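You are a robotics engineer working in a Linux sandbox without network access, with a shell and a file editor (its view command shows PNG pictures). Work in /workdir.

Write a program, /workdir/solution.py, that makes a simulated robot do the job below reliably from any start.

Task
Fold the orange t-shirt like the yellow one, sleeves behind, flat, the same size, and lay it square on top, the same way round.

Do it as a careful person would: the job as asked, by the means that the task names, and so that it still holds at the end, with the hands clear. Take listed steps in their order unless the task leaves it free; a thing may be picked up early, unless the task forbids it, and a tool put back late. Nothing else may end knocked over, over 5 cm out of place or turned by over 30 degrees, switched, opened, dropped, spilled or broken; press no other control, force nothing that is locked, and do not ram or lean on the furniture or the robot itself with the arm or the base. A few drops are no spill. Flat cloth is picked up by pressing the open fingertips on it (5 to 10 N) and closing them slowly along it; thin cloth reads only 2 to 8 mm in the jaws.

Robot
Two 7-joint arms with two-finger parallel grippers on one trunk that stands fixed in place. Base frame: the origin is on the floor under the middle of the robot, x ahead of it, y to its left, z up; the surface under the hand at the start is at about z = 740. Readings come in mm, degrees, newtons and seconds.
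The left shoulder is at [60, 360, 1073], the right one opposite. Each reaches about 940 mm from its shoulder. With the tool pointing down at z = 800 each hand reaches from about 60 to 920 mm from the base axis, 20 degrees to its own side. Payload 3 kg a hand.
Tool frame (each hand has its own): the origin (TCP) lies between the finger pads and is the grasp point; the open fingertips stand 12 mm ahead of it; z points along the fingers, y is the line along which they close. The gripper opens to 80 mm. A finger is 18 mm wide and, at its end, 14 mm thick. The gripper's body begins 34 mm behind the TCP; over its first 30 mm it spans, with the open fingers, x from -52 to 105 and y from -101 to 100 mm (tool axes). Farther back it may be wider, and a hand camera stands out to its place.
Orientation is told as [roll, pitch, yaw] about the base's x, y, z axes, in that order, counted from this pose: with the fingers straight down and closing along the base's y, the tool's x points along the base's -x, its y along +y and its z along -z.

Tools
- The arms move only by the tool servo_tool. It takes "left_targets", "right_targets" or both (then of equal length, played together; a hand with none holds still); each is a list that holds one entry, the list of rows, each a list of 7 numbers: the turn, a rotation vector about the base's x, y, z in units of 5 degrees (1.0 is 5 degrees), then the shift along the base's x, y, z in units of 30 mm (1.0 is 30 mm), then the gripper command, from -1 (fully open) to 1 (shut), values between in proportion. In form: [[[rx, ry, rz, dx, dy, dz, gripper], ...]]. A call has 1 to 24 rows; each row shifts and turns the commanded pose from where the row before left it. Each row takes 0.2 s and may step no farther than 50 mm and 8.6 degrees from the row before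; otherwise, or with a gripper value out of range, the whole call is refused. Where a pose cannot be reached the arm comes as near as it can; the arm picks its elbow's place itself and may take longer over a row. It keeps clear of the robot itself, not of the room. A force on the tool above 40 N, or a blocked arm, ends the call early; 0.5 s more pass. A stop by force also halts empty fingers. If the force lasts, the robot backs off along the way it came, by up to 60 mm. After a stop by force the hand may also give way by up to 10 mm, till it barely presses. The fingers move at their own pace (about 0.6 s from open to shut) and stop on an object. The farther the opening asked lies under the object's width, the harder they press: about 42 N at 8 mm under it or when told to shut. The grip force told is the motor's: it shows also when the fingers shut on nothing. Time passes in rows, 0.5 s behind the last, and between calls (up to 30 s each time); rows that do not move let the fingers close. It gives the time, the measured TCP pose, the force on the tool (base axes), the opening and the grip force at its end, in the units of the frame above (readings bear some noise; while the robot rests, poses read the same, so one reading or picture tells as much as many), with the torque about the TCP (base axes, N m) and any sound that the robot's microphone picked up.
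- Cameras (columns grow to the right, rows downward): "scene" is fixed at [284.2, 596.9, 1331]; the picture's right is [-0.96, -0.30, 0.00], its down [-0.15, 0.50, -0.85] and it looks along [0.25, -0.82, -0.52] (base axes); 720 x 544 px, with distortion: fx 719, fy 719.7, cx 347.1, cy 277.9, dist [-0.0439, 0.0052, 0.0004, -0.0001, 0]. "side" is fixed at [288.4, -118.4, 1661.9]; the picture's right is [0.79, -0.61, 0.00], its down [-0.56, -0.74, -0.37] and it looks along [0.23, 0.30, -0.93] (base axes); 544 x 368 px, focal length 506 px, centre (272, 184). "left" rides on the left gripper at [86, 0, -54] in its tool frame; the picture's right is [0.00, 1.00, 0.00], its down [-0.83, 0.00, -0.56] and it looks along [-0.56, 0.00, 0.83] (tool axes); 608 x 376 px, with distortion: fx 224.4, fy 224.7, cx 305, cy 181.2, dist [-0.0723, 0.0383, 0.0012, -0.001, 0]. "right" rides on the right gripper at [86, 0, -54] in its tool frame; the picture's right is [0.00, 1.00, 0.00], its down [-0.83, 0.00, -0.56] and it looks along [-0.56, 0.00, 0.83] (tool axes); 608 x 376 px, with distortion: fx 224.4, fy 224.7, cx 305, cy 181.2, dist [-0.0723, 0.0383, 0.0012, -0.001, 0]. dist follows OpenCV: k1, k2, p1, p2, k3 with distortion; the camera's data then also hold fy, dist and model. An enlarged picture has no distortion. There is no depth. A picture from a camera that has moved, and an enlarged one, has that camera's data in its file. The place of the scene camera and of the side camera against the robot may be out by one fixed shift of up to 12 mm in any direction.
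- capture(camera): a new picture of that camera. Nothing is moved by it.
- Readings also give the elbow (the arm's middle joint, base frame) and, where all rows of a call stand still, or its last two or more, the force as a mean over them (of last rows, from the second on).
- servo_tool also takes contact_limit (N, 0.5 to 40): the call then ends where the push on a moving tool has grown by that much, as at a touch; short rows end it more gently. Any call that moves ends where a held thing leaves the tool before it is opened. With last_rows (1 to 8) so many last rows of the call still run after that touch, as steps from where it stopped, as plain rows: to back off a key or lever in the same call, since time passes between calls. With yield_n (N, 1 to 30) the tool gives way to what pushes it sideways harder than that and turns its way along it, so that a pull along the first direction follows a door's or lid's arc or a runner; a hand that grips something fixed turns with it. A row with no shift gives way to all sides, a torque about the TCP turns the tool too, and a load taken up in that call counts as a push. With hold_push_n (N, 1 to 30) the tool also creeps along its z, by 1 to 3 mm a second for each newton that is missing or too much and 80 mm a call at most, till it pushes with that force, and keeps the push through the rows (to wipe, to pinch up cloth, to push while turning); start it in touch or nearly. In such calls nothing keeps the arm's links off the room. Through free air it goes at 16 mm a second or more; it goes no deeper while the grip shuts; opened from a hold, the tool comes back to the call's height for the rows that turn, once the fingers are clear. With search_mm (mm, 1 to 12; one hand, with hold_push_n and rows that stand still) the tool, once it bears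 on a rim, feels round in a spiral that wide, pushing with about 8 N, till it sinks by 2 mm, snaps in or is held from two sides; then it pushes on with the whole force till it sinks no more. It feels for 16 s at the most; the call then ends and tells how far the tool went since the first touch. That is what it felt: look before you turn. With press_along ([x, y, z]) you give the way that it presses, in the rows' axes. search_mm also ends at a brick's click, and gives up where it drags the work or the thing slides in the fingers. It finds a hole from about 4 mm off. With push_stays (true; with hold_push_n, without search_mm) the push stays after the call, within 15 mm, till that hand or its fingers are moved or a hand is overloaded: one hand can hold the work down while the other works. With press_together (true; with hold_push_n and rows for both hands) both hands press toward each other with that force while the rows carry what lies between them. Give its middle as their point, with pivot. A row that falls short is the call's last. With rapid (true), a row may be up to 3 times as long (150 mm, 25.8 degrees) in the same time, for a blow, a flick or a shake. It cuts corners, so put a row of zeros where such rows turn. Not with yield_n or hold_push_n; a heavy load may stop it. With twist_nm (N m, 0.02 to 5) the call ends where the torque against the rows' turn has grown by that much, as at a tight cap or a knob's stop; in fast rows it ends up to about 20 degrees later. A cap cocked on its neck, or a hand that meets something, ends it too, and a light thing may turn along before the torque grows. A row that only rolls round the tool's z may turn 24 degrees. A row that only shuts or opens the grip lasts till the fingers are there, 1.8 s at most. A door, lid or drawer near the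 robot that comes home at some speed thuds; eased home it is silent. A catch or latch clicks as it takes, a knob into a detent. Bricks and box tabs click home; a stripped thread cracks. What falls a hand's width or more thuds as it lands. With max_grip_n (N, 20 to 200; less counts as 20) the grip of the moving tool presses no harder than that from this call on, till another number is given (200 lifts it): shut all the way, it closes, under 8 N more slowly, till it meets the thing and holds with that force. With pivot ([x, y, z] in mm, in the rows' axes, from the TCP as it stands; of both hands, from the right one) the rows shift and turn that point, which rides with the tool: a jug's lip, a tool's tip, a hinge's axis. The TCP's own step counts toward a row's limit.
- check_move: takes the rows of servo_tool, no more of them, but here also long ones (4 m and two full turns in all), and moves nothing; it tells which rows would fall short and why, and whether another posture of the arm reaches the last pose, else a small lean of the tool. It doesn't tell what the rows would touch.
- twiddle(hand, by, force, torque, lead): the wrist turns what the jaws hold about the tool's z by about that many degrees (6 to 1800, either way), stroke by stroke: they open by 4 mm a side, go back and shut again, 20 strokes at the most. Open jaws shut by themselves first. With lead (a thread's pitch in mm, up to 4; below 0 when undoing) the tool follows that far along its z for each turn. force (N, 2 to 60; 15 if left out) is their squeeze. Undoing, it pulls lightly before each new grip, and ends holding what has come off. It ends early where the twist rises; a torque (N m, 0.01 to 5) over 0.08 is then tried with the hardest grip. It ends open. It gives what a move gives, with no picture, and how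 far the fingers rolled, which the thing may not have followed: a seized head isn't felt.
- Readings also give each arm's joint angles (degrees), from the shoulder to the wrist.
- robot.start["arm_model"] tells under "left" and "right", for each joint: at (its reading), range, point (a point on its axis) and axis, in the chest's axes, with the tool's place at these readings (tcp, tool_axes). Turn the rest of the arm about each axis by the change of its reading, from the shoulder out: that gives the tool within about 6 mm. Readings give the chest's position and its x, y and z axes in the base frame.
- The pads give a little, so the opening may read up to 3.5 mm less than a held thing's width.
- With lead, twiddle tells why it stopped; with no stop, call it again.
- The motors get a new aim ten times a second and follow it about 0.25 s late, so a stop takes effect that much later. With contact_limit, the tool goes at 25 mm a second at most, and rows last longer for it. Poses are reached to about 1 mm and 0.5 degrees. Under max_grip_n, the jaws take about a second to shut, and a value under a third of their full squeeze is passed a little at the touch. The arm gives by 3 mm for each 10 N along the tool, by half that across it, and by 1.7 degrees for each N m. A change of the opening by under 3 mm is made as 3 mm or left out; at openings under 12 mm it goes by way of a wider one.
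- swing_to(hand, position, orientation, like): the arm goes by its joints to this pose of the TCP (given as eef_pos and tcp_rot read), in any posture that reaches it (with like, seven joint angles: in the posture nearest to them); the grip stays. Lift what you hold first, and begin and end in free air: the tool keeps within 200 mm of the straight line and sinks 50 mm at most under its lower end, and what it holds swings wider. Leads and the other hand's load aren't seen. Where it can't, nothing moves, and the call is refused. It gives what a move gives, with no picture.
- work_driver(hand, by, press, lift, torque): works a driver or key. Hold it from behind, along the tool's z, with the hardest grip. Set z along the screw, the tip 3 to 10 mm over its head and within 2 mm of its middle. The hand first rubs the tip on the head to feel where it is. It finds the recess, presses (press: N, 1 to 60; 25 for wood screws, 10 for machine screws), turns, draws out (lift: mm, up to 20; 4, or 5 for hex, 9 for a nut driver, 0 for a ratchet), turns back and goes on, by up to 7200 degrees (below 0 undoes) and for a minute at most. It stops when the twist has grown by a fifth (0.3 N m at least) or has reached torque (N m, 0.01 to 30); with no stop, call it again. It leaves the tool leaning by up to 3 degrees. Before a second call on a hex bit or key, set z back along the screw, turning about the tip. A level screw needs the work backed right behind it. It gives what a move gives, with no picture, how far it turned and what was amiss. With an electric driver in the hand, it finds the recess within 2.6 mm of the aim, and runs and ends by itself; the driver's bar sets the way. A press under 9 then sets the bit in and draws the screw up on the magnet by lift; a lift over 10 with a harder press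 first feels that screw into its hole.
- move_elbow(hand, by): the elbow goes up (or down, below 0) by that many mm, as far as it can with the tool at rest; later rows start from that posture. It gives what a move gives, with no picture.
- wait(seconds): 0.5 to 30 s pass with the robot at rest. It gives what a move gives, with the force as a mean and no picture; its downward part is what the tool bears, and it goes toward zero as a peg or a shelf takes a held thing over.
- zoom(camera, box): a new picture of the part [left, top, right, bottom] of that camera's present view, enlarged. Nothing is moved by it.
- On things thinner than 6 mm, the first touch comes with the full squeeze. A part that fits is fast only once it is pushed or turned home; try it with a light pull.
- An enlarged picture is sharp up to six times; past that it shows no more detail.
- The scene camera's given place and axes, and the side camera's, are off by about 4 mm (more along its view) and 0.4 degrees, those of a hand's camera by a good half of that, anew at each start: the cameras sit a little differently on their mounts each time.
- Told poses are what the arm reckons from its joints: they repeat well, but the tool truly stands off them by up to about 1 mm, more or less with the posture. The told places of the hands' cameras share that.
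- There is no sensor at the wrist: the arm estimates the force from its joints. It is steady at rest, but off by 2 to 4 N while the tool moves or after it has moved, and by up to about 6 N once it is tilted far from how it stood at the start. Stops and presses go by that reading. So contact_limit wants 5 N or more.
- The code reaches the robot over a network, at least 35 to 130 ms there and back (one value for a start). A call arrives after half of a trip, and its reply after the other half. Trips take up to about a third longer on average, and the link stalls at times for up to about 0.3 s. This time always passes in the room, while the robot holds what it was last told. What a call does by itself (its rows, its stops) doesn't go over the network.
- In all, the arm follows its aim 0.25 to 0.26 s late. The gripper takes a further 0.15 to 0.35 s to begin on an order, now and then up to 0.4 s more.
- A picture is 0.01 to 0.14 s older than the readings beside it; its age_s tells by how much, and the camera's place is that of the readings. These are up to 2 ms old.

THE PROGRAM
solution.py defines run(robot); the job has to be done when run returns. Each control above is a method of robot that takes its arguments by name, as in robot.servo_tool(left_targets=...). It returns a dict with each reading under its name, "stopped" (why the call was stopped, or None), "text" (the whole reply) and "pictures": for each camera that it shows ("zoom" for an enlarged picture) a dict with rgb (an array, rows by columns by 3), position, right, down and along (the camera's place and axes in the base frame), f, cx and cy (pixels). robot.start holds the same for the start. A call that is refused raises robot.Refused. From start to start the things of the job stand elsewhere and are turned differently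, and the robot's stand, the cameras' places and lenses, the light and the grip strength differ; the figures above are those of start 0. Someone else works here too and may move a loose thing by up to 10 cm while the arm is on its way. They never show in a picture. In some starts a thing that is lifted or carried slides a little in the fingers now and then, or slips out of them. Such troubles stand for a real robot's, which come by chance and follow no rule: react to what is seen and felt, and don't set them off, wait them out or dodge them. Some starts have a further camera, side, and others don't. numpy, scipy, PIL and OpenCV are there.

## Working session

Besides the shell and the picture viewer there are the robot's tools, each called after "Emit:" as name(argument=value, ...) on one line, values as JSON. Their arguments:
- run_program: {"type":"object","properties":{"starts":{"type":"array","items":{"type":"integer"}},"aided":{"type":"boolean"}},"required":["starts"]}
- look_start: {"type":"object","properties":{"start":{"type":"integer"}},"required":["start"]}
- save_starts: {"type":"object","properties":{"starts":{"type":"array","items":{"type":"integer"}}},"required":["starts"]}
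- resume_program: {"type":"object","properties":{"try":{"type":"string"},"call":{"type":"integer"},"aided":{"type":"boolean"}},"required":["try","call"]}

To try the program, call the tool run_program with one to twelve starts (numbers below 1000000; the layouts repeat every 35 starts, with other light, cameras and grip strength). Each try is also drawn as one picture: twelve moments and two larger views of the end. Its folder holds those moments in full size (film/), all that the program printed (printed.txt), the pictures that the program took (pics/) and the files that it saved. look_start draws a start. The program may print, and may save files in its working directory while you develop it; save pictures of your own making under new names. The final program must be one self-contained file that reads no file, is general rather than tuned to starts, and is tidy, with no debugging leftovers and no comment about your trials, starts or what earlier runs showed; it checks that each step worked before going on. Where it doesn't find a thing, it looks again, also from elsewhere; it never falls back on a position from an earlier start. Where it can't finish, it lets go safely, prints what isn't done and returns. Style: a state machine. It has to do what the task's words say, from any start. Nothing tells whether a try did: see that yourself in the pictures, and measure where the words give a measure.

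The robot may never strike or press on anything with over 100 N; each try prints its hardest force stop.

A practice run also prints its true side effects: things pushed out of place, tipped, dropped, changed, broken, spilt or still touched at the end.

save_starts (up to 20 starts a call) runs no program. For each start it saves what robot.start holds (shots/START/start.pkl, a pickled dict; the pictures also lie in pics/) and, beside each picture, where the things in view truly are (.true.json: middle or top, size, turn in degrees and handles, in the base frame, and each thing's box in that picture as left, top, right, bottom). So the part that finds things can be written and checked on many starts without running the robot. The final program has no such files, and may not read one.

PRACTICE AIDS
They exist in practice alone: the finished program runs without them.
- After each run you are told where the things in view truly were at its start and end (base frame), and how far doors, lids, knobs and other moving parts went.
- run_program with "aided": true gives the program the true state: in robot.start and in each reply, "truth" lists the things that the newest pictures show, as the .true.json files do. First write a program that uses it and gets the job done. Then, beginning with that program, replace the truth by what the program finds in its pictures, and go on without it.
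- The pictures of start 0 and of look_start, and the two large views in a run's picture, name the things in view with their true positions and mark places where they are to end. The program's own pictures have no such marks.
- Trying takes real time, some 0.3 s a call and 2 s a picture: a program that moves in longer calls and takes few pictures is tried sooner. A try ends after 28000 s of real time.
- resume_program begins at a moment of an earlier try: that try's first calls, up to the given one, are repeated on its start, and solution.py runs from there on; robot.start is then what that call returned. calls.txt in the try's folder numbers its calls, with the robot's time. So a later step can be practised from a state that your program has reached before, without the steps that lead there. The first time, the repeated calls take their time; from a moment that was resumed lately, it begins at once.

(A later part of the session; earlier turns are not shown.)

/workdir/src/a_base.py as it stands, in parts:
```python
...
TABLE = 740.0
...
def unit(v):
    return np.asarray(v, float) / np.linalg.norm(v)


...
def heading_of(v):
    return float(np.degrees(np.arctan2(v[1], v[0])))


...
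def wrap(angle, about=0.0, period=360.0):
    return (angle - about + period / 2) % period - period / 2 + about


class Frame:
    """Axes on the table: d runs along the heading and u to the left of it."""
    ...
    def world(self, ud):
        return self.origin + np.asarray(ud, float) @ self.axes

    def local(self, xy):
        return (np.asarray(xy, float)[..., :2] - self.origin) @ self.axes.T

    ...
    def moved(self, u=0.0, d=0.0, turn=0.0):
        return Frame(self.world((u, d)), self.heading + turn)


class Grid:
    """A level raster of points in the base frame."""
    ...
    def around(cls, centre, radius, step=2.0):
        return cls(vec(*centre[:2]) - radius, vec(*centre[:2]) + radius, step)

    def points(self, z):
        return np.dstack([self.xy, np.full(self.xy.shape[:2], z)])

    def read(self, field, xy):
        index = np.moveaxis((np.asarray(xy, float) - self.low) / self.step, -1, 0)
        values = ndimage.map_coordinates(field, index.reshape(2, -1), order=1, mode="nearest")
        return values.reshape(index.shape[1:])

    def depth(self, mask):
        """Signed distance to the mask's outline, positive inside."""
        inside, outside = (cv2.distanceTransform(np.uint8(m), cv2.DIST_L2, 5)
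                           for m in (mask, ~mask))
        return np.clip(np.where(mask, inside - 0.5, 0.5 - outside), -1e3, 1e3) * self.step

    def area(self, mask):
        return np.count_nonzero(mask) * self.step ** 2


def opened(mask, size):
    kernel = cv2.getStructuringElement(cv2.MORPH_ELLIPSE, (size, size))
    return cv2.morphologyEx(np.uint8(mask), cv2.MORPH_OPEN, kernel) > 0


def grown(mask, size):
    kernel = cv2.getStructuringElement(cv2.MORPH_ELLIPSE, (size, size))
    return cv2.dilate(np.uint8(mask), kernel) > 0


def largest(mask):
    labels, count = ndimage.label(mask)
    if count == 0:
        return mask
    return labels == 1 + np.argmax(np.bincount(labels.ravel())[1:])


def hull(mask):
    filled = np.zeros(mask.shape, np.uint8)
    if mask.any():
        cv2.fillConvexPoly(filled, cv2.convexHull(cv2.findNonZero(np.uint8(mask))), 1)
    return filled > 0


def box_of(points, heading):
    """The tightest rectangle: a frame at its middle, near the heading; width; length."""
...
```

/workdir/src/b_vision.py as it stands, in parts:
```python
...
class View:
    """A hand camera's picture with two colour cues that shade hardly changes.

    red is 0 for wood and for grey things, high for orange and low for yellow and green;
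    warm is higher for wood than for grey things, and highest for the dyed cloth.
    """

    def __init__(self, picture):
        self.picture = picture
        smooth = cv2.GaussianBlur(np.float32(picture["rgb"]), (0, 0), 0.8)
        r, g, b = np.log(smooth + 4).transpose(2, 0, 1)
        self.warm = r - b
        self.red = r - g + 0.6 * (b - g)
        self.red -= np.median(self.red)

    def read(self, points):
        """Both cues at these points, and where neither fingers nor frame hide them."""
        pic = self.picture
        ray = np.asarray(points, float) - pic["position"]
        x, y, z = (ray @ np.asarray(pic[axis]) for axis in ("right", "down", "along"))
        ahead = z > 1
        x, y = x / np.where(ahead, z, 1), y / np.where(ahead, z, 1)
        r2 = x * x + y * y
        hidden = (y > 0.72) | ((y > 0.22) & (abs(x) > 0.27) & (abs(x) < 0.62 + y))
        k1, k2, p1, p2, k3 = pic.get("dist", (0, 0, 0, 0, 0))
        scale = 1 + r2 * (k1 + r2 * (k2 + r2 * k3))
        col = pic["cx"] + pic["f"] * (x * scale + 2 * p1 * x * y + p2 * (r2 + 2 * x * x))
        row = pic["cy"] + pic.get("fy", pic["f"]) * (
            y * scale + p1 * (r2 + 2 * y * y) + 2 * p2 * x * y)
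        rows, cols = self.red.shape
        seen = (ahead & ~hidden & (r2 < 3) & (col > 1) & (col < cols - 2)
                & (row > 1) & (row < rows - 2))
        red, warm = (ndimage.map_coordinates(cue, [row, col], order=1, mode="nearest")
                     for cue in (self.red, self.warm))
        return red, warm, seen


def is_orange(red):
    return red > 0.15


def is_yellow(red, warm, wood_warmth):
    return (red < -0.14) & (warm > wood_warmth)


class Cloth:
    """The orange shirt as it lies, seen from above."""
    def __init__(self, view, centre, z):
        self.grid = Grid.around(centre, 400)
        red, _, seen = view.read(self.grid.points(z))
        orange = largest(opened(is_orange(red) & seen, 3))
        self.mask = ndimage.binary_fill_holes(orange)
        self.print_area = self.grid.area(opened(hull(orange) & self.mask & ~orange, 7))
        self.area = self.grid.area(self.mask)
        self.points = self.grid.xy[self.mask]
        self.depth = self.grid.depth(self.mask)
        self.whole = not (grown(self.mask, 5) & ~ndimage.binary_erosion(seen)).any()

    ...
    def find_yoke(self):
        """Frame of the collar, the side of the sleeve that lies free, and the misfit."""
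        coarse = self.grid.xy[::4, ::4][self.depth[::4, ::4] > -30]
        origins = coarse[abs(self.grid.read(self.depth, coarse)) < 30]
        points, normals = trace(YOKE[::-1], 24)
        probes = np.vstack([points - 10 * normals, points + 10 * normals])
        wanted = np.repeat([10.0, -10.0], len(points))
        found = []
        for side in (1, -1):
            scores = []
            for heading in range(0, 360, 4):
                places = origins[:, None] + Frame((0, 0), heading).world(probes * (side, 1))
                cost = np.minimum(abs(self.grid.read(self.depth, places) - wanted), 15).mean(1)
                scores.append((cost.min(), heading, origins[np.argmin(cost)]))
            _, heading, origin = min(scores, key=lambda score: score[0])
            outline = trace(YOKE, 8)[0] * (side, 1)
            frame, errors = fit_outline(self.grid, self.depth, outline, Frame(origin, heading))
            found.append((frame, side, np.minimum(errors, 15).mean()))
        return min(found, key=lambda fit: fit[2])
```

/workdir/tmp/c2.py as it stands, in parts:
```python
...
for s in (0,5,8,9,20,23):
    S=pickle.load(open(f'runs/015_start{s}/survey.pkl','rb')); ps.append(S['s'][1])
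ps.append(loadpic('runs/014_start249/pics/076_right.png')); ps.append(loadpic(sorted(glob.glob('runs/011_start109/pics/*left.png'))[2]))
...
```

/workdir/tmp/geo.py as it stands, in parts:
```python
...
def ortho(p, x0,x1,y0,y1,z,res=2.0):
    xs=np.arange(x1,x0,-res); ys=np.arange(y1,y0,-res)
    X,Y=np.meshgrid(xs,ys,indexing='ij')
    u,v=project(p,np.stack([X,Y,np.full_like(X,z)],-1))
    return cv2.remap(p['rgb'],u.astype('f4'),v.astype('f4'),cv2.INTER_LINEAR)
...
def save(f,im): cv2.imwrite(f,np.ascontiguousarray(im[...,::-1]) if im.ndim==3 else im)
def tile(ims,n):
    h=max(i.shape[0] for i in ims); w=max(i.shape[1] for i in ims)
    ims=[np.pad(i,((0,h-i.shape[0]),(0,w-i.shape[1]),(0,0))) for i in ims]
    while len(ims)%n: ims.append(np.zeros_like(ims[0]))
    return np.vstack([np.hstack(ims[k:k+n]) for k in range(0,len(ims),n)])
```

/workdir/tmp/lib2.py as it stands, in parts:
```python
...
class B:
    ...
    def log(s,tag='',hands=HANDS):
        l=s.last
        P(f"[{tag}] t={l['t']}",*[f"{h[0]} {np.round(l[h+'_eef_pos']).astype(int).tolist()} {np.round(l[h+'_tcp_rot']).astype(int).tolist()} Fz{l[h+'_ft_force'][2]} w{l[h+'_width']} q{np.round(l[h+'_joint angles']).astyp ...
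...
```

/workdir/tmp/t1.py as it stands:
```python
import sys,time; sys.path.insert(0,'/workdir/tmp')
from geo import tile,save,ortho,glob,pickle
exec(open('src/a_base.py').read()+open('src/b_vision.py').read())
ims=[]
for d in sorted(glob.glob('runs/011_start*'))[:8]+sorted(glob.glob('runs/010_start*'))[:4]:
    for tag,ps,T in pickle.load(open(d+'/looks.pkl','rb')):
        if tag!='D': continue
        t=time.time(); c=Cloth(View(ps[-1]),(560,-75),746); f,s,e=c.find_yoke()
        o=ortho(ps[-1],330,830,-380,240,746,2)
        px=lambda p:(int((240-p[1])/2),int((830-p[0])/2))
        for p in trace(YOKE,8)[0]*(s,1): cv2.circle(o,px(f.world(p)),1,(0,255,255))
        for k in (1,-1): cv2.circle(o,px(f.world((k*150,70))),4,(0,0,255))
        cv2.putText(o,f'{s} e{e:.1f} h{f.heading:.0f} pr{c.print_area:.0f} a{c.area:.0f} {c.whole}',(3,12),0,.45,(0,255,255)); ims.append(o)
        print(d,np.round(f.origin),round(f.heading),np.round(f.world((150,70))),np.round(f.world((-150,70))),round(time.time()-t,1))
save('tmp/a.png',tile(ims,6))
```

View /workdir/tmp/a.png

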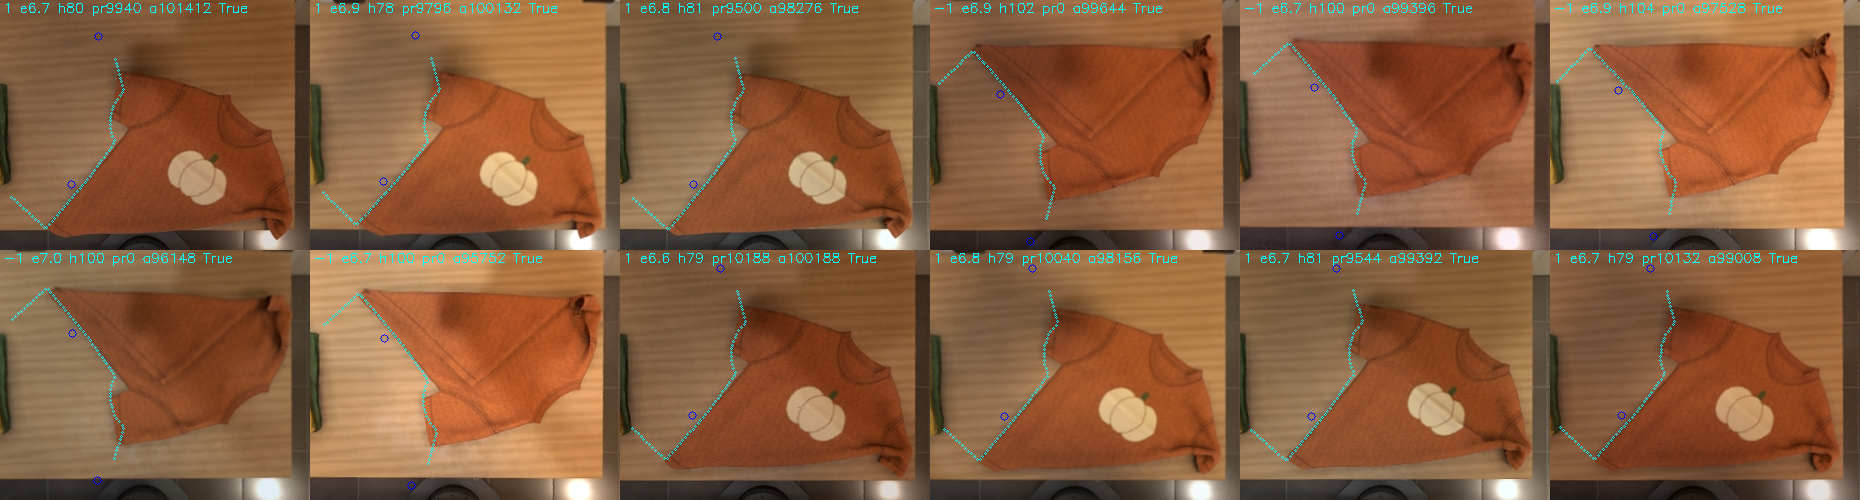

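```bash
cd /workdir; sed -i 's/trace(YOKE\[::-1\], 24)/trace(YOKE, 24)/' src/b_vision.py; python tmp/t1.py
```

```text
runs/011_start109 [ 606. -253.] 139 [ 456. -322.] [651. -94.] 0.4
runs/011_start144 [ 596. -261.] 137 [ 443. -322.] [ 648. -104.] 0.4
runs/011_start179 [ 604. -252.] 140 [ 454. -321.] [648. -92.] 0.4
runs/011_start214 [ 509. -250.] 41 [464. -90.] [ 660. -318.] 0.4
runs/011_start249 [ 511. -254.] 39 [470. -94.] [ 660. -326.] 0.4
runs/011_start284 [ 517. -250.] 41 [471. -91.] [ 668. -318.] 0.4
runs/011_start319 [ 513. -252.] 39 [473. -91.] [ 662. -324.] 0.3
runs/011_start354 [ 517. -255.] 40 [473. -96.] [ 668. -324.] 0.3
runs/010_start109 [ 632. -254.] 139 [ 480. -320.] [679. -95.] 0.4
runs/010_start144 [ 625. -258.] 137 [ 472. -321.] [ 675. -101.] 0.4
runs/010_start179 [ 639. -250.] 139 [ 488. -317.] [685. -91.] 0.4
runs/010_start214 [ 628. -253.] 138 [ 475. -316.] [678. -95.] 0.4
```

View /workdir/tmp/a.png

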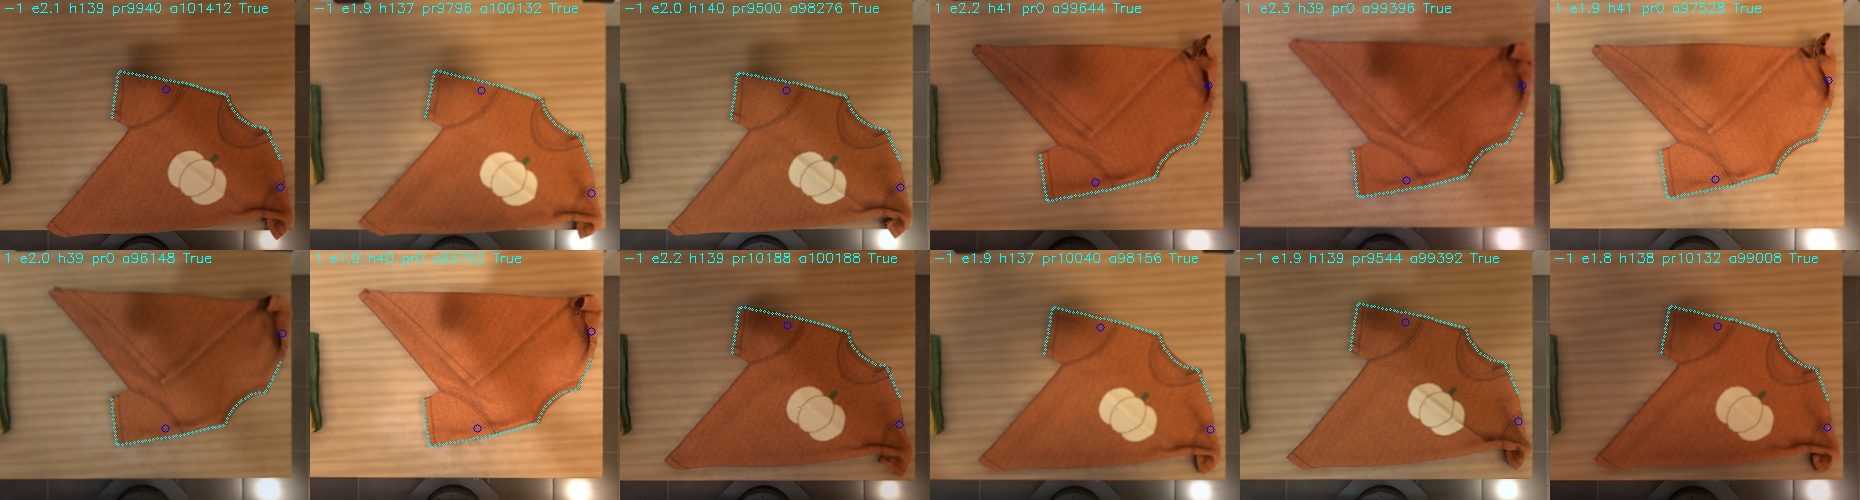

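```bash
cd /workdir; cat >> src/b_vision.py <<'E'

    def loose_corner(self, allowed):
        """A place just inside the corner that stands out farthest from the heap's far side."""
        centred = self.points - self.points.mean(0)
        across = np.linalg.eigh(centred.T @ centred)[1][:, 0]
        across *= np.sign(across[0])
        tip = np.argmax(np.where(allowed(self.points), centred @ across, -np.inf))
        near = self.points[np.linalg.norm(self.points - self.points[tip], axis=1) < 45]
        return self.points[tip] + 20 * unit(near.mean(0) - self.points[tip]), heading_of(across)


class Table:
    """Where the table top is, and how far each place is from its edge and from things."""

    def __init__(self, views):
        self.grid = Grid((100, -800), (1250, 800), 4.0)
        wood, orange, yellow = np.zeros((3, *self.grid.xy.shape[:2]), bool)
        cues = [view.read(self.grid.points(TABLE)) for view in views]
        for red, _, seen in cues:
            orange |= largest(opened(is_orange(red) & seen, 5))
        orange = hull(largest(orange))
        for red, warm, seen in cues:
            plain = seen & (abs(red) < 0.09)
            beside = plain & grown(orange, 61)
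            if beside.sum() > 200:
                level = np.median(warm[beside])
                wood |= opened(plain & (warm > level - 0.2), 3)
                yellow |= opened(seen & (red < -0.12) & (warm > level - 0.1), 7)
        top = hull(largest(opened(wood | orange, 5)))
        self.things = opened(top & ~wood & ~grown(orange, 5), 9)
        self.inland = self.grid.depth(top)
        self.shirt = self.grid.xy[orange]
        self.yellow = self.grid.xy[largest(opened(yellow & self.things, 9))]
        self.room = self.grid.depth(~self.things)
E
cat > tmp/t2.py <<'E'
import sys,time; sys.path.insert(0,'/workdir/tmp')
from geo import tile,save,ortho,glob,pickle
exec(open('src/a_base.py').read()+open('src/b_vision.py').read())
ims=[]
for s in (0,2,5,8,9,13,14,20,23,26,27,28):
    S=pickle.load(open(f'runs/015_start{s}/survey.pkl','rb'))
    T=Table([View(p) for p in S['s']])
    o=np.zeros(T.inland.shape+(3,),'u1'); o[T.inland>0]=(120,90,60); o[T.things]=(255,255,255)
    for pts,c in ((T.shirt,(255,100,0)),(T.yellow,(255,255,0))):
        i=((pts-T.grid.low)/4).astype(int); o[i[:,0],i[:,1]]=c
    o=cv2.resize(o[::-1,::-1].copy(),None,fx=.7,fy=.7); cv2.putText(o,str(s),(3,12),0,.45,(0,255,255)); ims.append(o)
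    cc=S['T']['centre']; c=Cloth(View(S['heap']),cc,748); g,h=c.loose_corner(lambda p:np.ones(len(p),bool))
    o=ortho(S['heap'],cc[0]-130,cc[0]+140,cc[1]-150,cc[1]+150,748,1.3); px=lambda p:(int((cc[1]+150-p[1])/1.3),int((cc[0]+140-p[0])/1.3))
    cv2.circle(o,px(g),4,(0,0,255),2); q=np.array(S['T']['corners']); p=q[np.argmax(q[:,0])]; cv2.circle(o,px(p[:2]+unit((np.array(cc)-p)[:2])*20),2,(0,255,0),2); cv2.putText(o,f'{h:.0f}',(3,12),0,.45,(0,255,255)); ims.append(o)
save('tmp/a.png',tile(ims,6))
E
python tmp/t2.py
```

```text
(no output)
```

View /workdir/tmp/a.png

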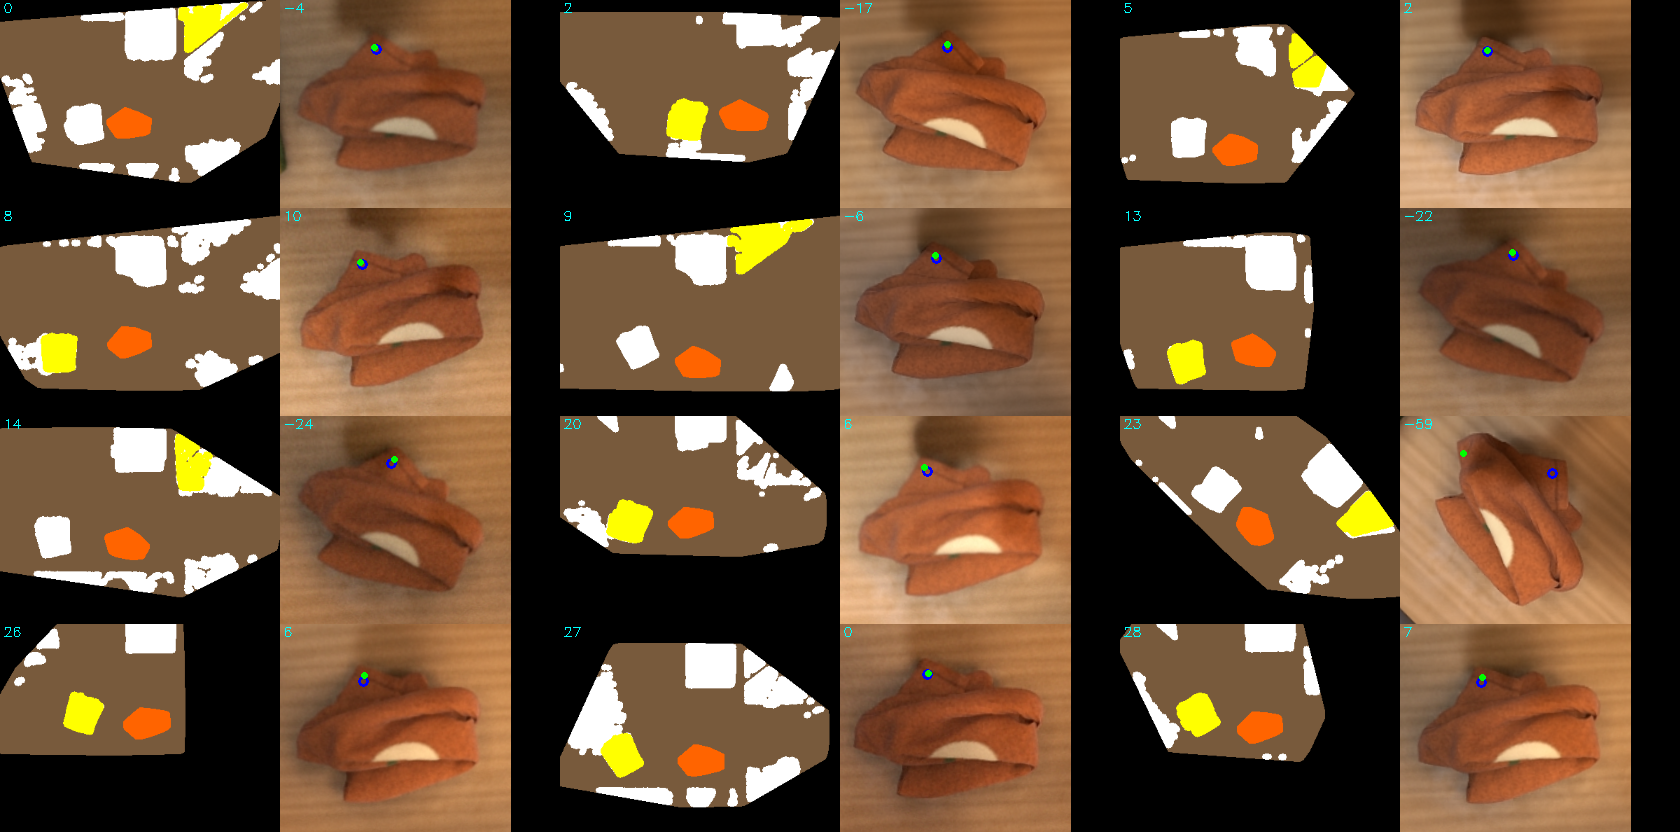

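```bash
cd /workdir; cat > tmp/t3.py <<'E'
import sys,time; sys.path.insert(0,'/workdir/tmp')
from geo import tile,save,ortho,glob,pickle
exec(open('src/a_base.py').read()+open('src/b_vision.py').read())
ims=[]
g=Grid((100,-800),(1250,800),6.0)
for s in (0,2,5,8,9,14,20,23,27):
    S=pickle.load(open(f'runs/015_start{s}/survey.pkl','rb'))
    for k in (0,1,3):
        p=S['s'][k]; v=View(p); red,warm,seen=v.read(g.points(740))
        sm=cv2.GaussianBlur(np.float32(p['rgb']),(0,0),.8); v.warm=np.log(np.maximum(sm[...,0]-sm[...,2],4)); _,t,_=v.read(g.points(740))
        m=seen&(abs(red)<.09)&(np.linalg.norm(g.xy-S['T']['centre'][:2],axis=-1)<230); t=t-np.median(t[m])
        o=cv2.applyColorMap(np.uint8(np.clip((t+1.2)*150,0,255)),cv2.COLORMAP_JET)[...,::-1].copy(); o[~seen]=0; o[seen&(abs(red)>.09)]//=2
        ims.append(o[::-1,::-1])
save('tmp/a.png',tile(ims,6))
E
python tmp/t3.py
```

```text
(no output)
```

View /workdir/tmp/a.png

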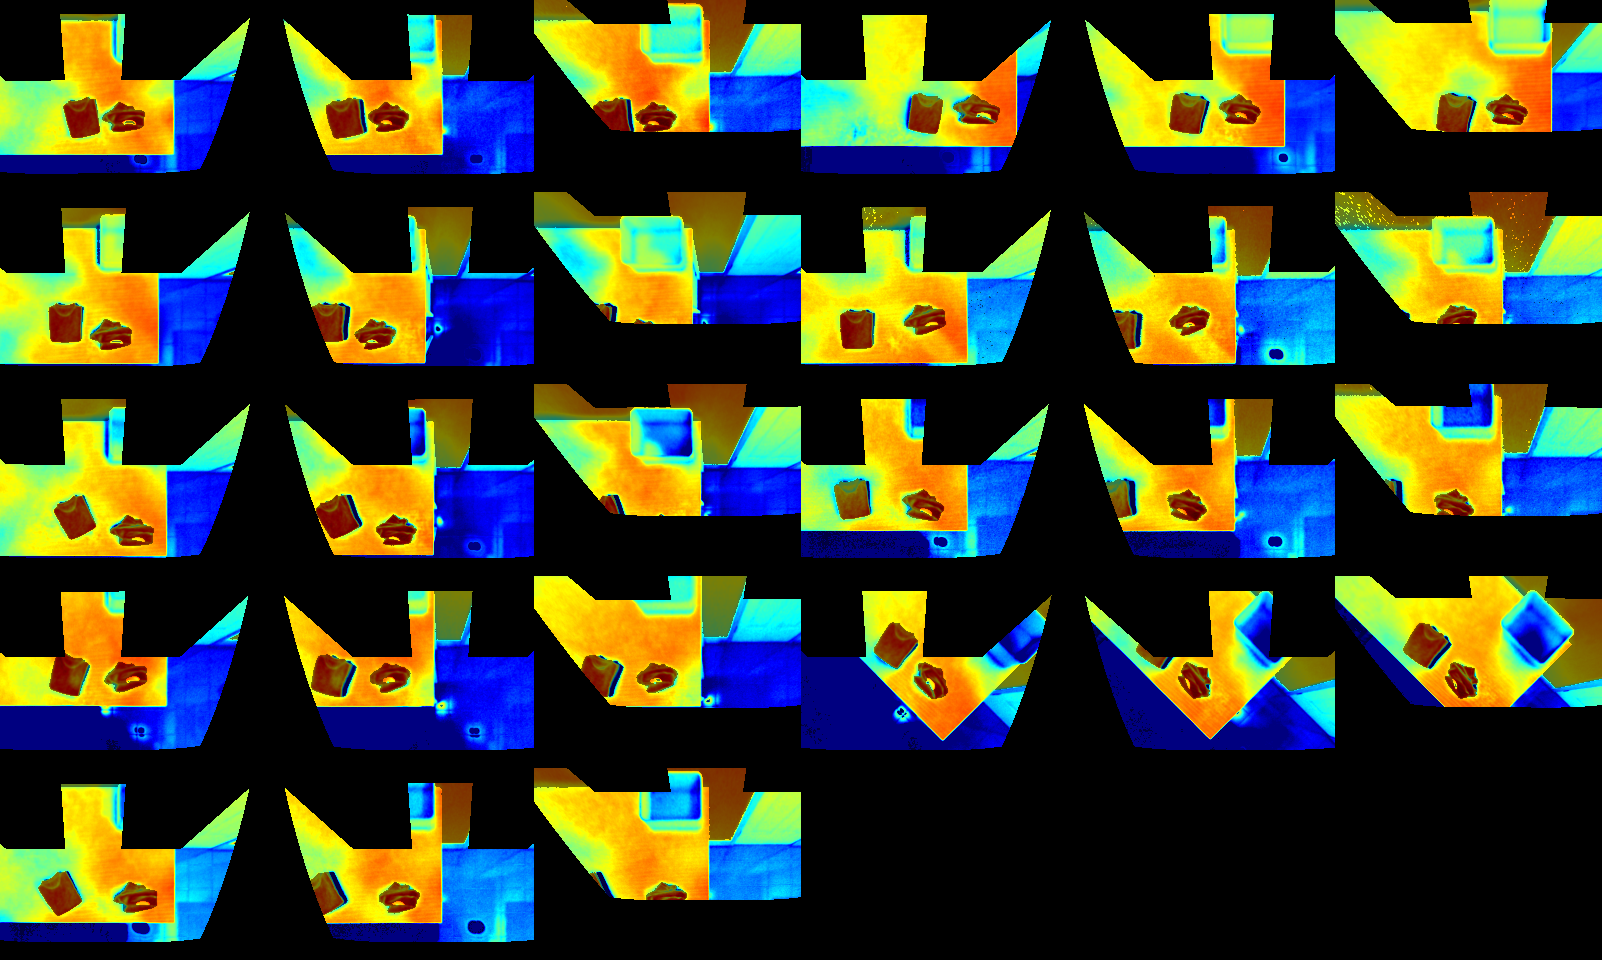

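```bash
cd /workdir; python - <<'E'
s=open('src/b_vision.py').read()
s=s[:s.index('class Table:')]
s=s.replace('''    """A hand camera's picture with two colour cues that shade hardly changes.

    red is 0 for wood and for grey things, high for orange and low for yellow and green;
    warm is higher for wood than for grey things, and highest for the dyed cloth.
    """''','''    """A hand camera's picture as three colour cues.

    red is 0 for wood and for grey things, high for orange and low for yellow and green;
    warm is higher for wood than for grey things, and highest for dyed cloth;
    rich is high where a warm colour is also bright, as on the table against the floor.
    """''')
s=s.replace('''        self.warm = r - b
        self.red = r - g + 0.6 * (b - g)
        self.red -= np.median(self.red)
''','''        red = r - g + 0.6 * (b - g)
        rich = np.log(np.maximum(smooth[..., 0] - smooth[..., 2], 4))
        self.cues = {"red": red - np.median(red), "warm": r - b, "rich": rich}
''')
s=s.replace('''    def read(self, points):
        """Both cues at these points, and where neither fingers nor frame hide them."""''','''    def read(self, points, *names):
        """Which of the points the fingers leave in sight, and the named cues there."""''')
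s=s.replace("rows, cols = self.red.shape","rows, cols = pic[\"rgb\"].shape[:2]")
s=s.replace('''        red, warm = (ndimage.map_coordinates(cue, [row, col], order=1, mode="nearest")
                     for cue in (self.red, self.warm))
        return red, warm, seen
''','''        return seen, *(ndimage.map_coordinates(self.cues[name], [row, col], order=1,
                                               mode="nearest") for name in names)
''')
s=s.replace('''def is_yellow(red, warm, wood_warmth):
    return (red < -0.14) & (warm > wood_warmth)
''','''def is_pile(red):
    return red < -0.12
''')
s=s.replace("red, _, seen = view.read(self.grid.points(z))","seen, red = view.read(self.grid.points(z), \"red\")")
s+='''class Table:
    """Where the table top is, and how far each place is from its edge and from things."""

    def __init__(self, views):
        self.grid = Grid((100, -800), (1250, 800), 4.0)
        wood, orange, yellow, sighted = np.zeros((4, *self.grid.xy.shape[:2]), bool)
        cues = [view.read(self.grid.points(TABLE), "red", "warm", "rich") for view in views]
        for seen, red, _, _ in cues:
            orange |= opened(is_orange(red) & seen, 5)
            yellow |= opened(is_pile(red) & seen, 5)
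            sighted |= seen
        orange = hull(largest(orange))
        for view_cues in cues:
            wood |= self.bare_wood(grown(orange, 61), *view_cues)
        top = hull(opened(wood, 7) | orange)
        self.things = opened(top & sighted & ~wood & ~grown(orange, 11), 11)
        self.inland = self.grid.depth(top)
        self.room = self.grid.depth(~self.things)
        self.shirt = self.grid.xy[orange]
        self.pile = self.grid.xy[largest(opened(yellow & self.things, 15))]

    @staticmethod
    def bare_wood(seed, seen, red, warm, rich):
        """The plain surface that spreads from the seed without crossing a sharp edge."""
        plain = seen & (abs(red) < 0.09)
        if np.count_nonzero(plain & seed) < 200:
            return np.zeros_like(seen)
        for cue, lowest in ((warm, -0.3), (rich, -0.55)):
            slope = ndimage.gaussian_gradient_magnitude(cue, 1.2)
            plain = plain & (cue > np.median(cue[plain & seed]) + lowest) & (slope < 0.03)
        labels, _ = ndimage.label(opened(plain, 5))
        share = np.bincount(labels[seed], minlength=2)[1:]
        return grown(np.isin(labels, 1 + np.flatnonzero(share > 0.3 * share.max())), 5) & seen
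'''
open('src/b_vision.py','w').write(s)
E
cat > tmp/t2.py <<'E'
import sys,time; sys.path.insert(0,'/workdir/tmp')
from geo import tile,save,ortho,glob,pickle
exec(open('src/a_base.py').read()+open('src/b_vision.py').read())
ims=[]
for s in (0,2,5,8,9,13,14,20,23,26,27,28):
    S=pickle.load(open(f'runs/015_start{s}/survey.pkl','rb'))
    T=Table([View(p) for p in S['s']])
    o=np.zeros(T.inland.shape+(3,),'u1'); o[T.inland>0]=(120,90,60); o[T.things]=(255,255,255)
    for pts,c in ((T.shirt,(255,100,0)),(T.pile,(255,255,0))):
        i=((pts-T.grid.low)/4).astype(int); o[i[:,0],i[:,1]]=c
    o=cv2.resize(o[::-1,::-1].copy(),None,fx=.7,fy=.7); cv2.putText(o,str(s),(3,12),0,.45,(0,255,255)); ims.append(o)
    q=T.grid.xy[T.inland>0]; print(s,q.min(0),end='; ')
save('tmp/a.png',tile(ims,6))
E
python tmp/t2.py
```

```text
0 [ 324. -252.]; 2 [ 376. -500.]; 5 [ 224. -152.]; 8 [ 220. -204.]; 9 [ 220. -200.]; 13 [ 224. -252.]; 14 [ 372. -196.]; 20 [ 468. -200.]; 23 [ 276. -444.]; 26 [ 516. -252.]; 27 [ 324. -248.]; 28 [ 520. -248.]; 
```

View /workdir/tmp/a.png

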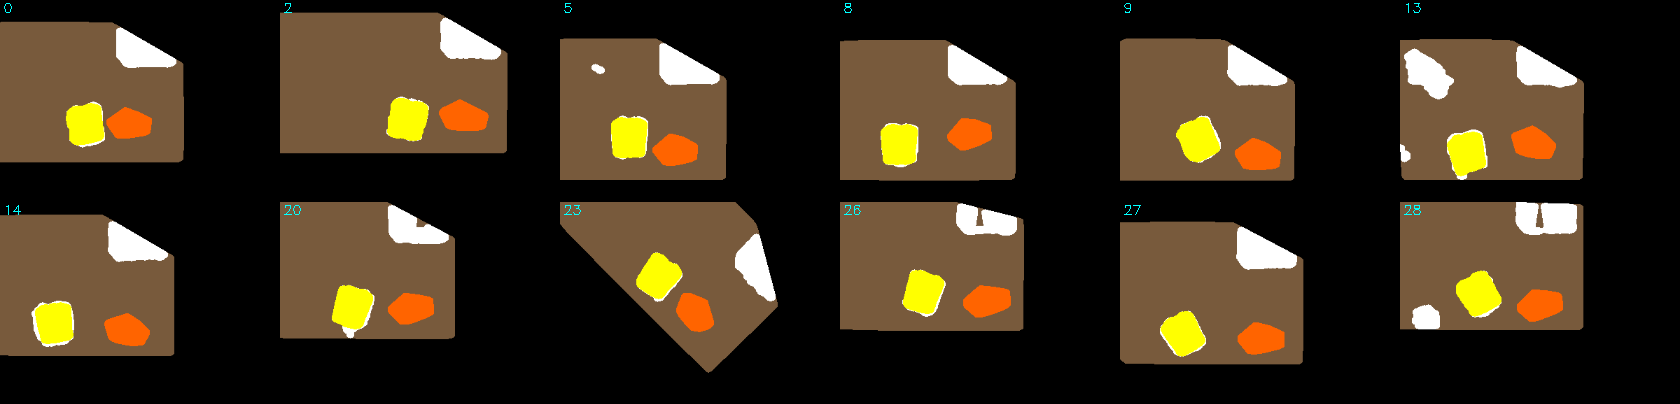

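```bash
cd /workdir; cat >> src/b_vision.py <<'E'


class Square:
    """A folded shirt's outline: a frame at its middle that heads to the collar, and its size."""

    def __init__(self, points):
        box = box_of(points, 0.0)[0]
        self.frame = max((box.moved(turn=turn) for turn in (0, 90, 180, -90)),
                         key=lambda frame: self.notch(frame.local(points)))
        self.frame = Frame(self.frame.origin, wrap(self.frame.heading))
        self.width, self.length = np.ptp(self.frame.local(points), axis=0)

    @staticmethod
    def notch(local):
        """How far the middle of the far end lies behind the points either side of it."""
        def end(u):
            return local[abs(local[:, 0] - u) < 12, 1].max(initial=0.0)
        return min(end(52), end(-52)) - end(0) + 0.05 * (np.ptp(local[:, 1]))


def yellow_points(view, centre, z):
    grid = Grid.around(centre, 260, 1.5)
    seen, red, rich = view.read(grid.points(z), "red", "rich")
    pile = largest(opened(seen & is_pile(red), 7))
    if grid.area(pile) < 15000:
        return None
    top = largest(opened(pile & (rich > np.median(rich[pile]) - 0.7), 7))
    return grid.xy[top] if not (grown(top, 5) & ~seen).any() else None
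E
cat > tmp/t4.py <<'E'
import sys,time; sys.path.insert(0,'/workdir/tmp')
from geo import tile,save,ortho,glob,pickle
exec(open('src/a_base.py').read()+open('src/b_vision.py').read())
ims=[]
for s in (0,2,5,8,9,13,14,20,23,26,27,28):
    S=pickle.load(open(f'runs/015_start{s}/survey.pkl','rb')); cc=S['Y']['centre']; z=775
    q=yellow_points(View(S['pile']),cc,z); sq=Square(q)
    print(s,np.round(Frame(cc,S['Y']['yaw']+90).local(sq.frame.origin),1),round(sq.frame.heading-S['Y']['yaw']-90,1),round(sq.width),round(sq.length),[round(Square.notch(sq.frame.moved(turn=t).local(q))) for t in (0,90,180,270)])
    o=ortho(S['pile'],cc[0]-160,cc[0]+160,cc[1]-160,cc[1]+160,z,1.1); px=lambda p:(int((cc[1]+160-p[1])/1.1),int((cc[0]+160-p[0])/1.1))
    cv2.polylines(o,[np.array([px(sq.frame.world((a*sq.width/2,b*sq.length/2))) for a,b in ((1,1),(1,-1),(-1,-1),(-1,1))])],True,(0,0,255)); ims.append(o)
print(S['Y'])
save('tmp/a.png',tile(ims,6))
E
python tmp/t4.py
```

```text
0 [-0.7 -3.1] -0.3 181 215 [20, 5, 9, 8]
2 [-1.9 -1.5] 0.5 181 215 [19, 6, 9, 7]
5 [-1.6 -2.4] 0.9 184 218 [21, 5, 9, 7]
8 [-2.7 -1.1] 0.8 181 214 [19, 6, 8, 7]
9 [-0.6 -3.4] 1.2 183 218 [19, 6, 9, 6]
13 [-2.  -6.5] 1.6 182 216 [18, 6, 9, 6]
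14 [-0.2 -4.5] 0.9 183 217 [20, 5, 9, 7]
20 [-1.  -3.1] 0.1 184 216 [19, 5, 9, 8]Traceback (most recent call last):
  File "/workdir/tmp/t4.py", line 7, in <module>
    q=yellow_points(View(S['pile']),cc,z); sq=Square(q)
                                              ~~~~~~^^^
  File "<string>", line 296, in __init__
  File "<string>", line 135, in box_of
cv2.error: OpenCV(4.12.0) :-1: error: (-5:Bad argument) in function 'minAreaRect'
> Overload resolution failed:
>  - points is not a numpy array, neither a scalar
>  - Expected Ptr<cv::UMat> for argument 'points'
```

View /workdir/tmp/a.png

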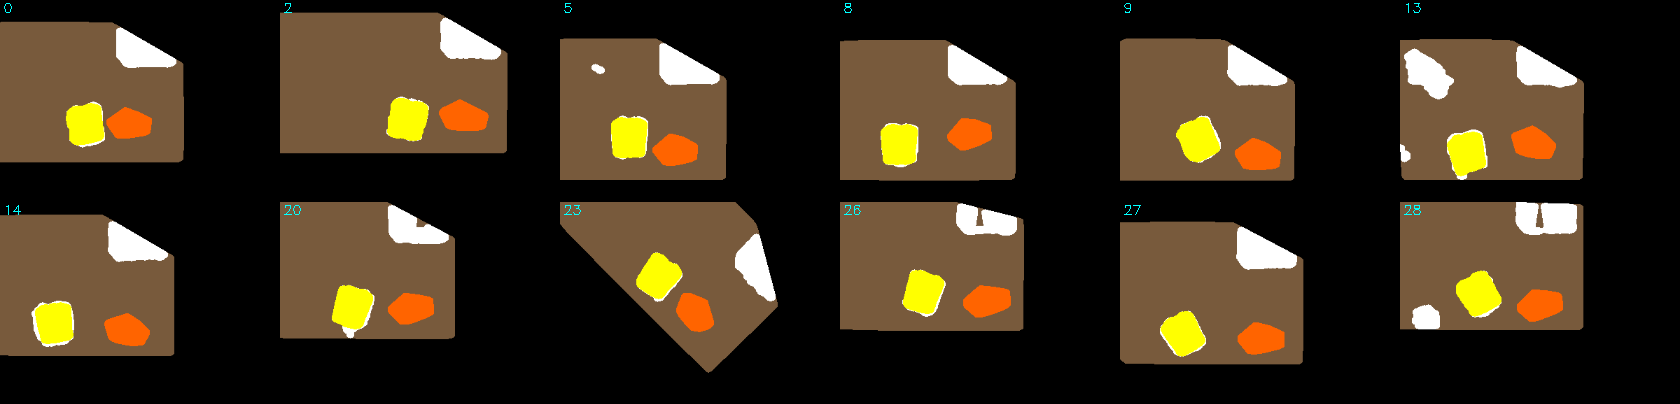

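```bash
cd /workdir; sed -i 's/q=yellow_points(View(S\[.pile.\]),cc,z); sq=Square(q)/q=yellow_points(View(S["pile"]),cc,z)\n    if q is None: print(s,"none",S["pile"]["position"],cc); continue\n    sq=Square(q)/' tmp/t4.py; python tmp/t4.py | tail -5
```

```text
23 none [ 764.2  239.1 1069.4] [819.0, 236.0, 771.0]
26 [ 1.1 -2.8] -0.0 185 217 [20, 5, 9, 7]
27 [-0. -2.] -0.0 183 218 [19, 6, 9, 8]
28 [ 3.2 -1.4] -0.3 184 218 [19, 6, 9, 7]
{'name': 'folded yellow t-shirt', 'centre': [725.0, 339.0, 771.0], 'size': [189.0, 229.0, 21.0], 'yaw': -58.0, 'tilt': 0, 'foot_top_z': [761.0, 782.0]}
```

View /workdir/tmp/a.png

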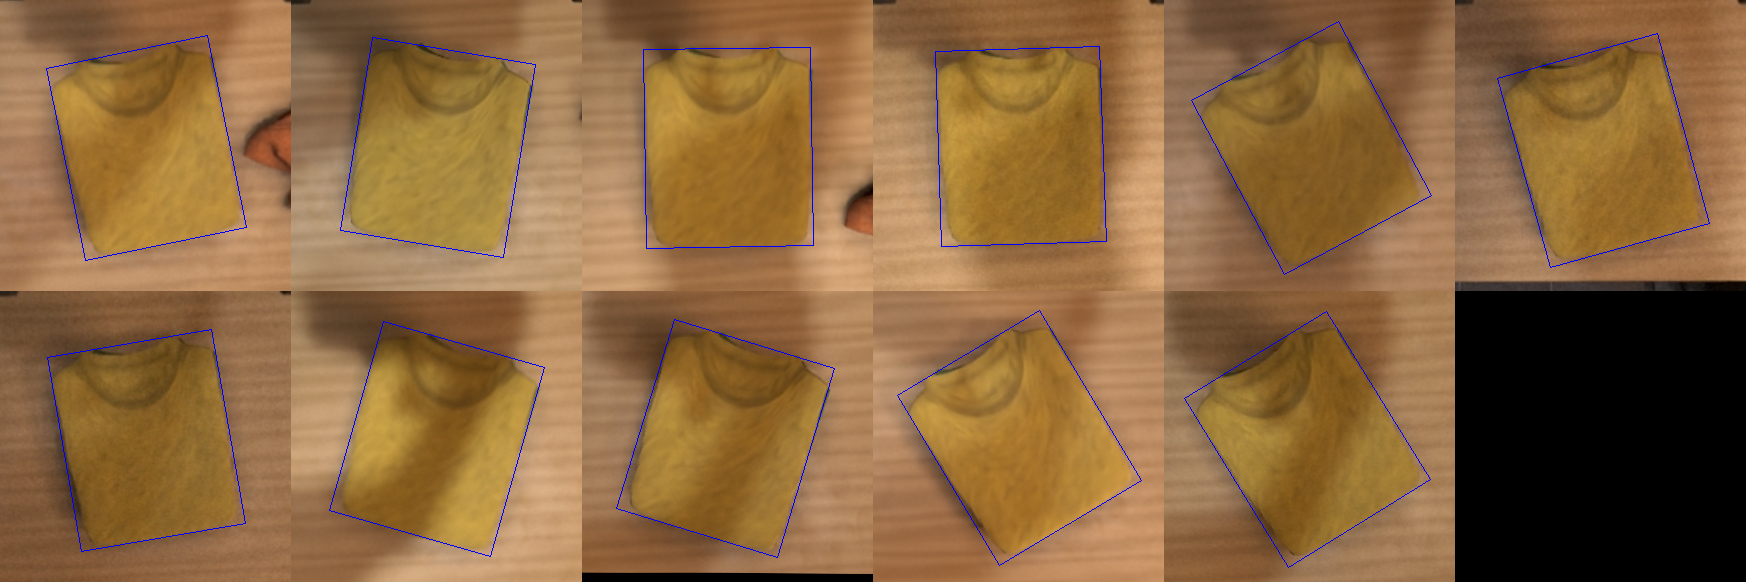

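```bash
cd /workdir; cut -c1-215 runs/015_start5/log.txt; grep -h '!!' runs/0{09,10,11}*/log.txt | sed 's/[0-9.]\+/N/g' | cut -c1-170 | sort | uniq -c | sort -rn | head -12; grep -h -m3 'left the' runs/*/log.txt runs/*/printed.txt | cut -c1-260 | head -5; tail -5 runs/014_start249/calls.txt | cut -c1-200
```

```text
[s1] t=6.0 l [540, 240, 1230] [0, 20, 0] Fz-0.7 w80.1 q[-53, 6, 69, 90, 0, 107, 16] r [540, -240, 1230] [0, 20, 0] Fz-0.9 w80.1 q[-52, 5, 67, 90, 1, 107, 16]
[s2] t=7.5 l [600, 240, 1251] [0, 0, 0] Fz-1.7 w80.1 q[-55, -2, 66, 93, 2, 88, 11] r [600, -240, 1250] [0, 0, 0] Fz0.3 w80.1 q[-53, -1, 65, 93, 1, 88, 12]
[pile] t=10.1 l [507, 396, 1031] [0, 22, 0] Fz-0.1 w80.1 q[-61, -3, 56, 124, 1, 79, -5] r [600, -469, 929] [0, 0, 0] Fz0.9 w80.1 q[-61, 18, 50, 126, -20, 45, 2]
[heap] t=13.6 l [600, 468, 932] [0, 0, 0] Fz-1.4 w80.1 q[-61, 18, 50, 126, -19, 44, 2] r [424, 129, 1029] [0, 16, 0] Fz0.1 w80.1 q[-1, 33, 61, 98, -15, 75, 64]
[near] t=16.8 l [250, 150, 901] [0, 0, -90] Fz-0.8 w80.1 q[6, -41, 57, 173, 51, 46, -75] r [250, -150, 899] [0, 0, 90] Fz0.7 w80.1 q[11, -37, 50, 174, 45, 41, -72]
[nearhigh] t=18.8 l [250, 149, 1192] [0, 0, -90] Fz-0.5 w80.1 q[3, -60, 27, 142, 24, 94, -71] r [250, -150, 1189] [0, 0, 90] Fz0.2 w80.1 q[8, -58, 25, 143, 21, 92, -68]
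[farhigh] t=22.8 l [850, 149, 1151] [21, -6, -91] Fz-1.4 w80.1 q[-2, 44, 31, 53, -24, 66, -66] r [850, -150, 1149] [-21, -6, 91] Fz-0.8 w80.1 q[1, 43, 25, 53, -19, 65, -68]
     13 !! ['right hand out of reach, approached as far as the arm can: row N (row N: the arm would meet the other arm; short by N mm and N degrees)']
     13 !! ['left hand out of reach, approached as far as the arm can: row N (row N: the arm would meet the other arm; short by N mm and N degrees)', 'right hand out of reach, ap
      9 !! ['left hand out of reach, approached as far as the arm can: row N (row N: the arm would meet the other arm; short by N mm and N degrees)']
      7 !! ['stops so far: N, the hardest at N N', 'stopped in row N (right hand): the force on the tool passed its limit at N N (the readings are from after the stop); the comma
      5 !! ['right hand out of reach, approached as far as the arm can: row N (row N: the arm would meet the other arm; short by N mm and N degrees)', 'stops so far: N']
      3 !! ['left hand out of reach, approached as far as the arm can: row N (row N: joint N at its end (N is at the shoulder); short by N mm and N degrees)']
      2 !! ['stops so far: N, the hardest at N N', 'stopped in row N (left hand): the force on the tool passed its limit at N N (the readings are from after the stop); the comman
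      2 !! ['stopped in row N (right hand): the held thing left the tool; the commanded pose is now the measured one']
      2 !! ['right hand out of reach, approached as far as the arm can: row N (row N: joint N, N at its end (N is at the shoulder); short by N mm and N degrees)', 'stops so far: 
      2 !! ['left hand out of reach, approached as far as the arm can: row N (row N: joint N, N at its end (N is at the shoulder); short by N mm and N degrees)']
      2 !! ['left hand out of reach, approached as far as the arm can: row N (row N: joint N, N at its end (N is at the shoulder); short by N mm and N degrees)', 'stops so far: N
      1 !! ['stops so far: N', 'stopped in row N (left hand): the arm was blocked (arm near the other arm); the commanded pose is now the measured one']
[stretched] t=22.3 real=328 stop=stopped in row 11 (left hand): the held thing left the tool; 
[pinched] t=77.5 real=680 stop=stopped in row 4 (left hand): the held thing left the tool;  
[stretched] t=21.7 real=368 stop=stopped in row 10 (left hand): the held thing left the tool; 
[stretched] t=26.8 real=420 stop=stopped in row 9 (left hand): the held thing left the tool;  
!! ['stopped in row 7 (right hand): the held thing left the tool; the commanded pose is now the measured one']
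59 143.0 s servo_tool
60 145.1 s servo_tool
61 147.9 s servo_tool
62 147.9 s capture
63 148.0 s zoom
```

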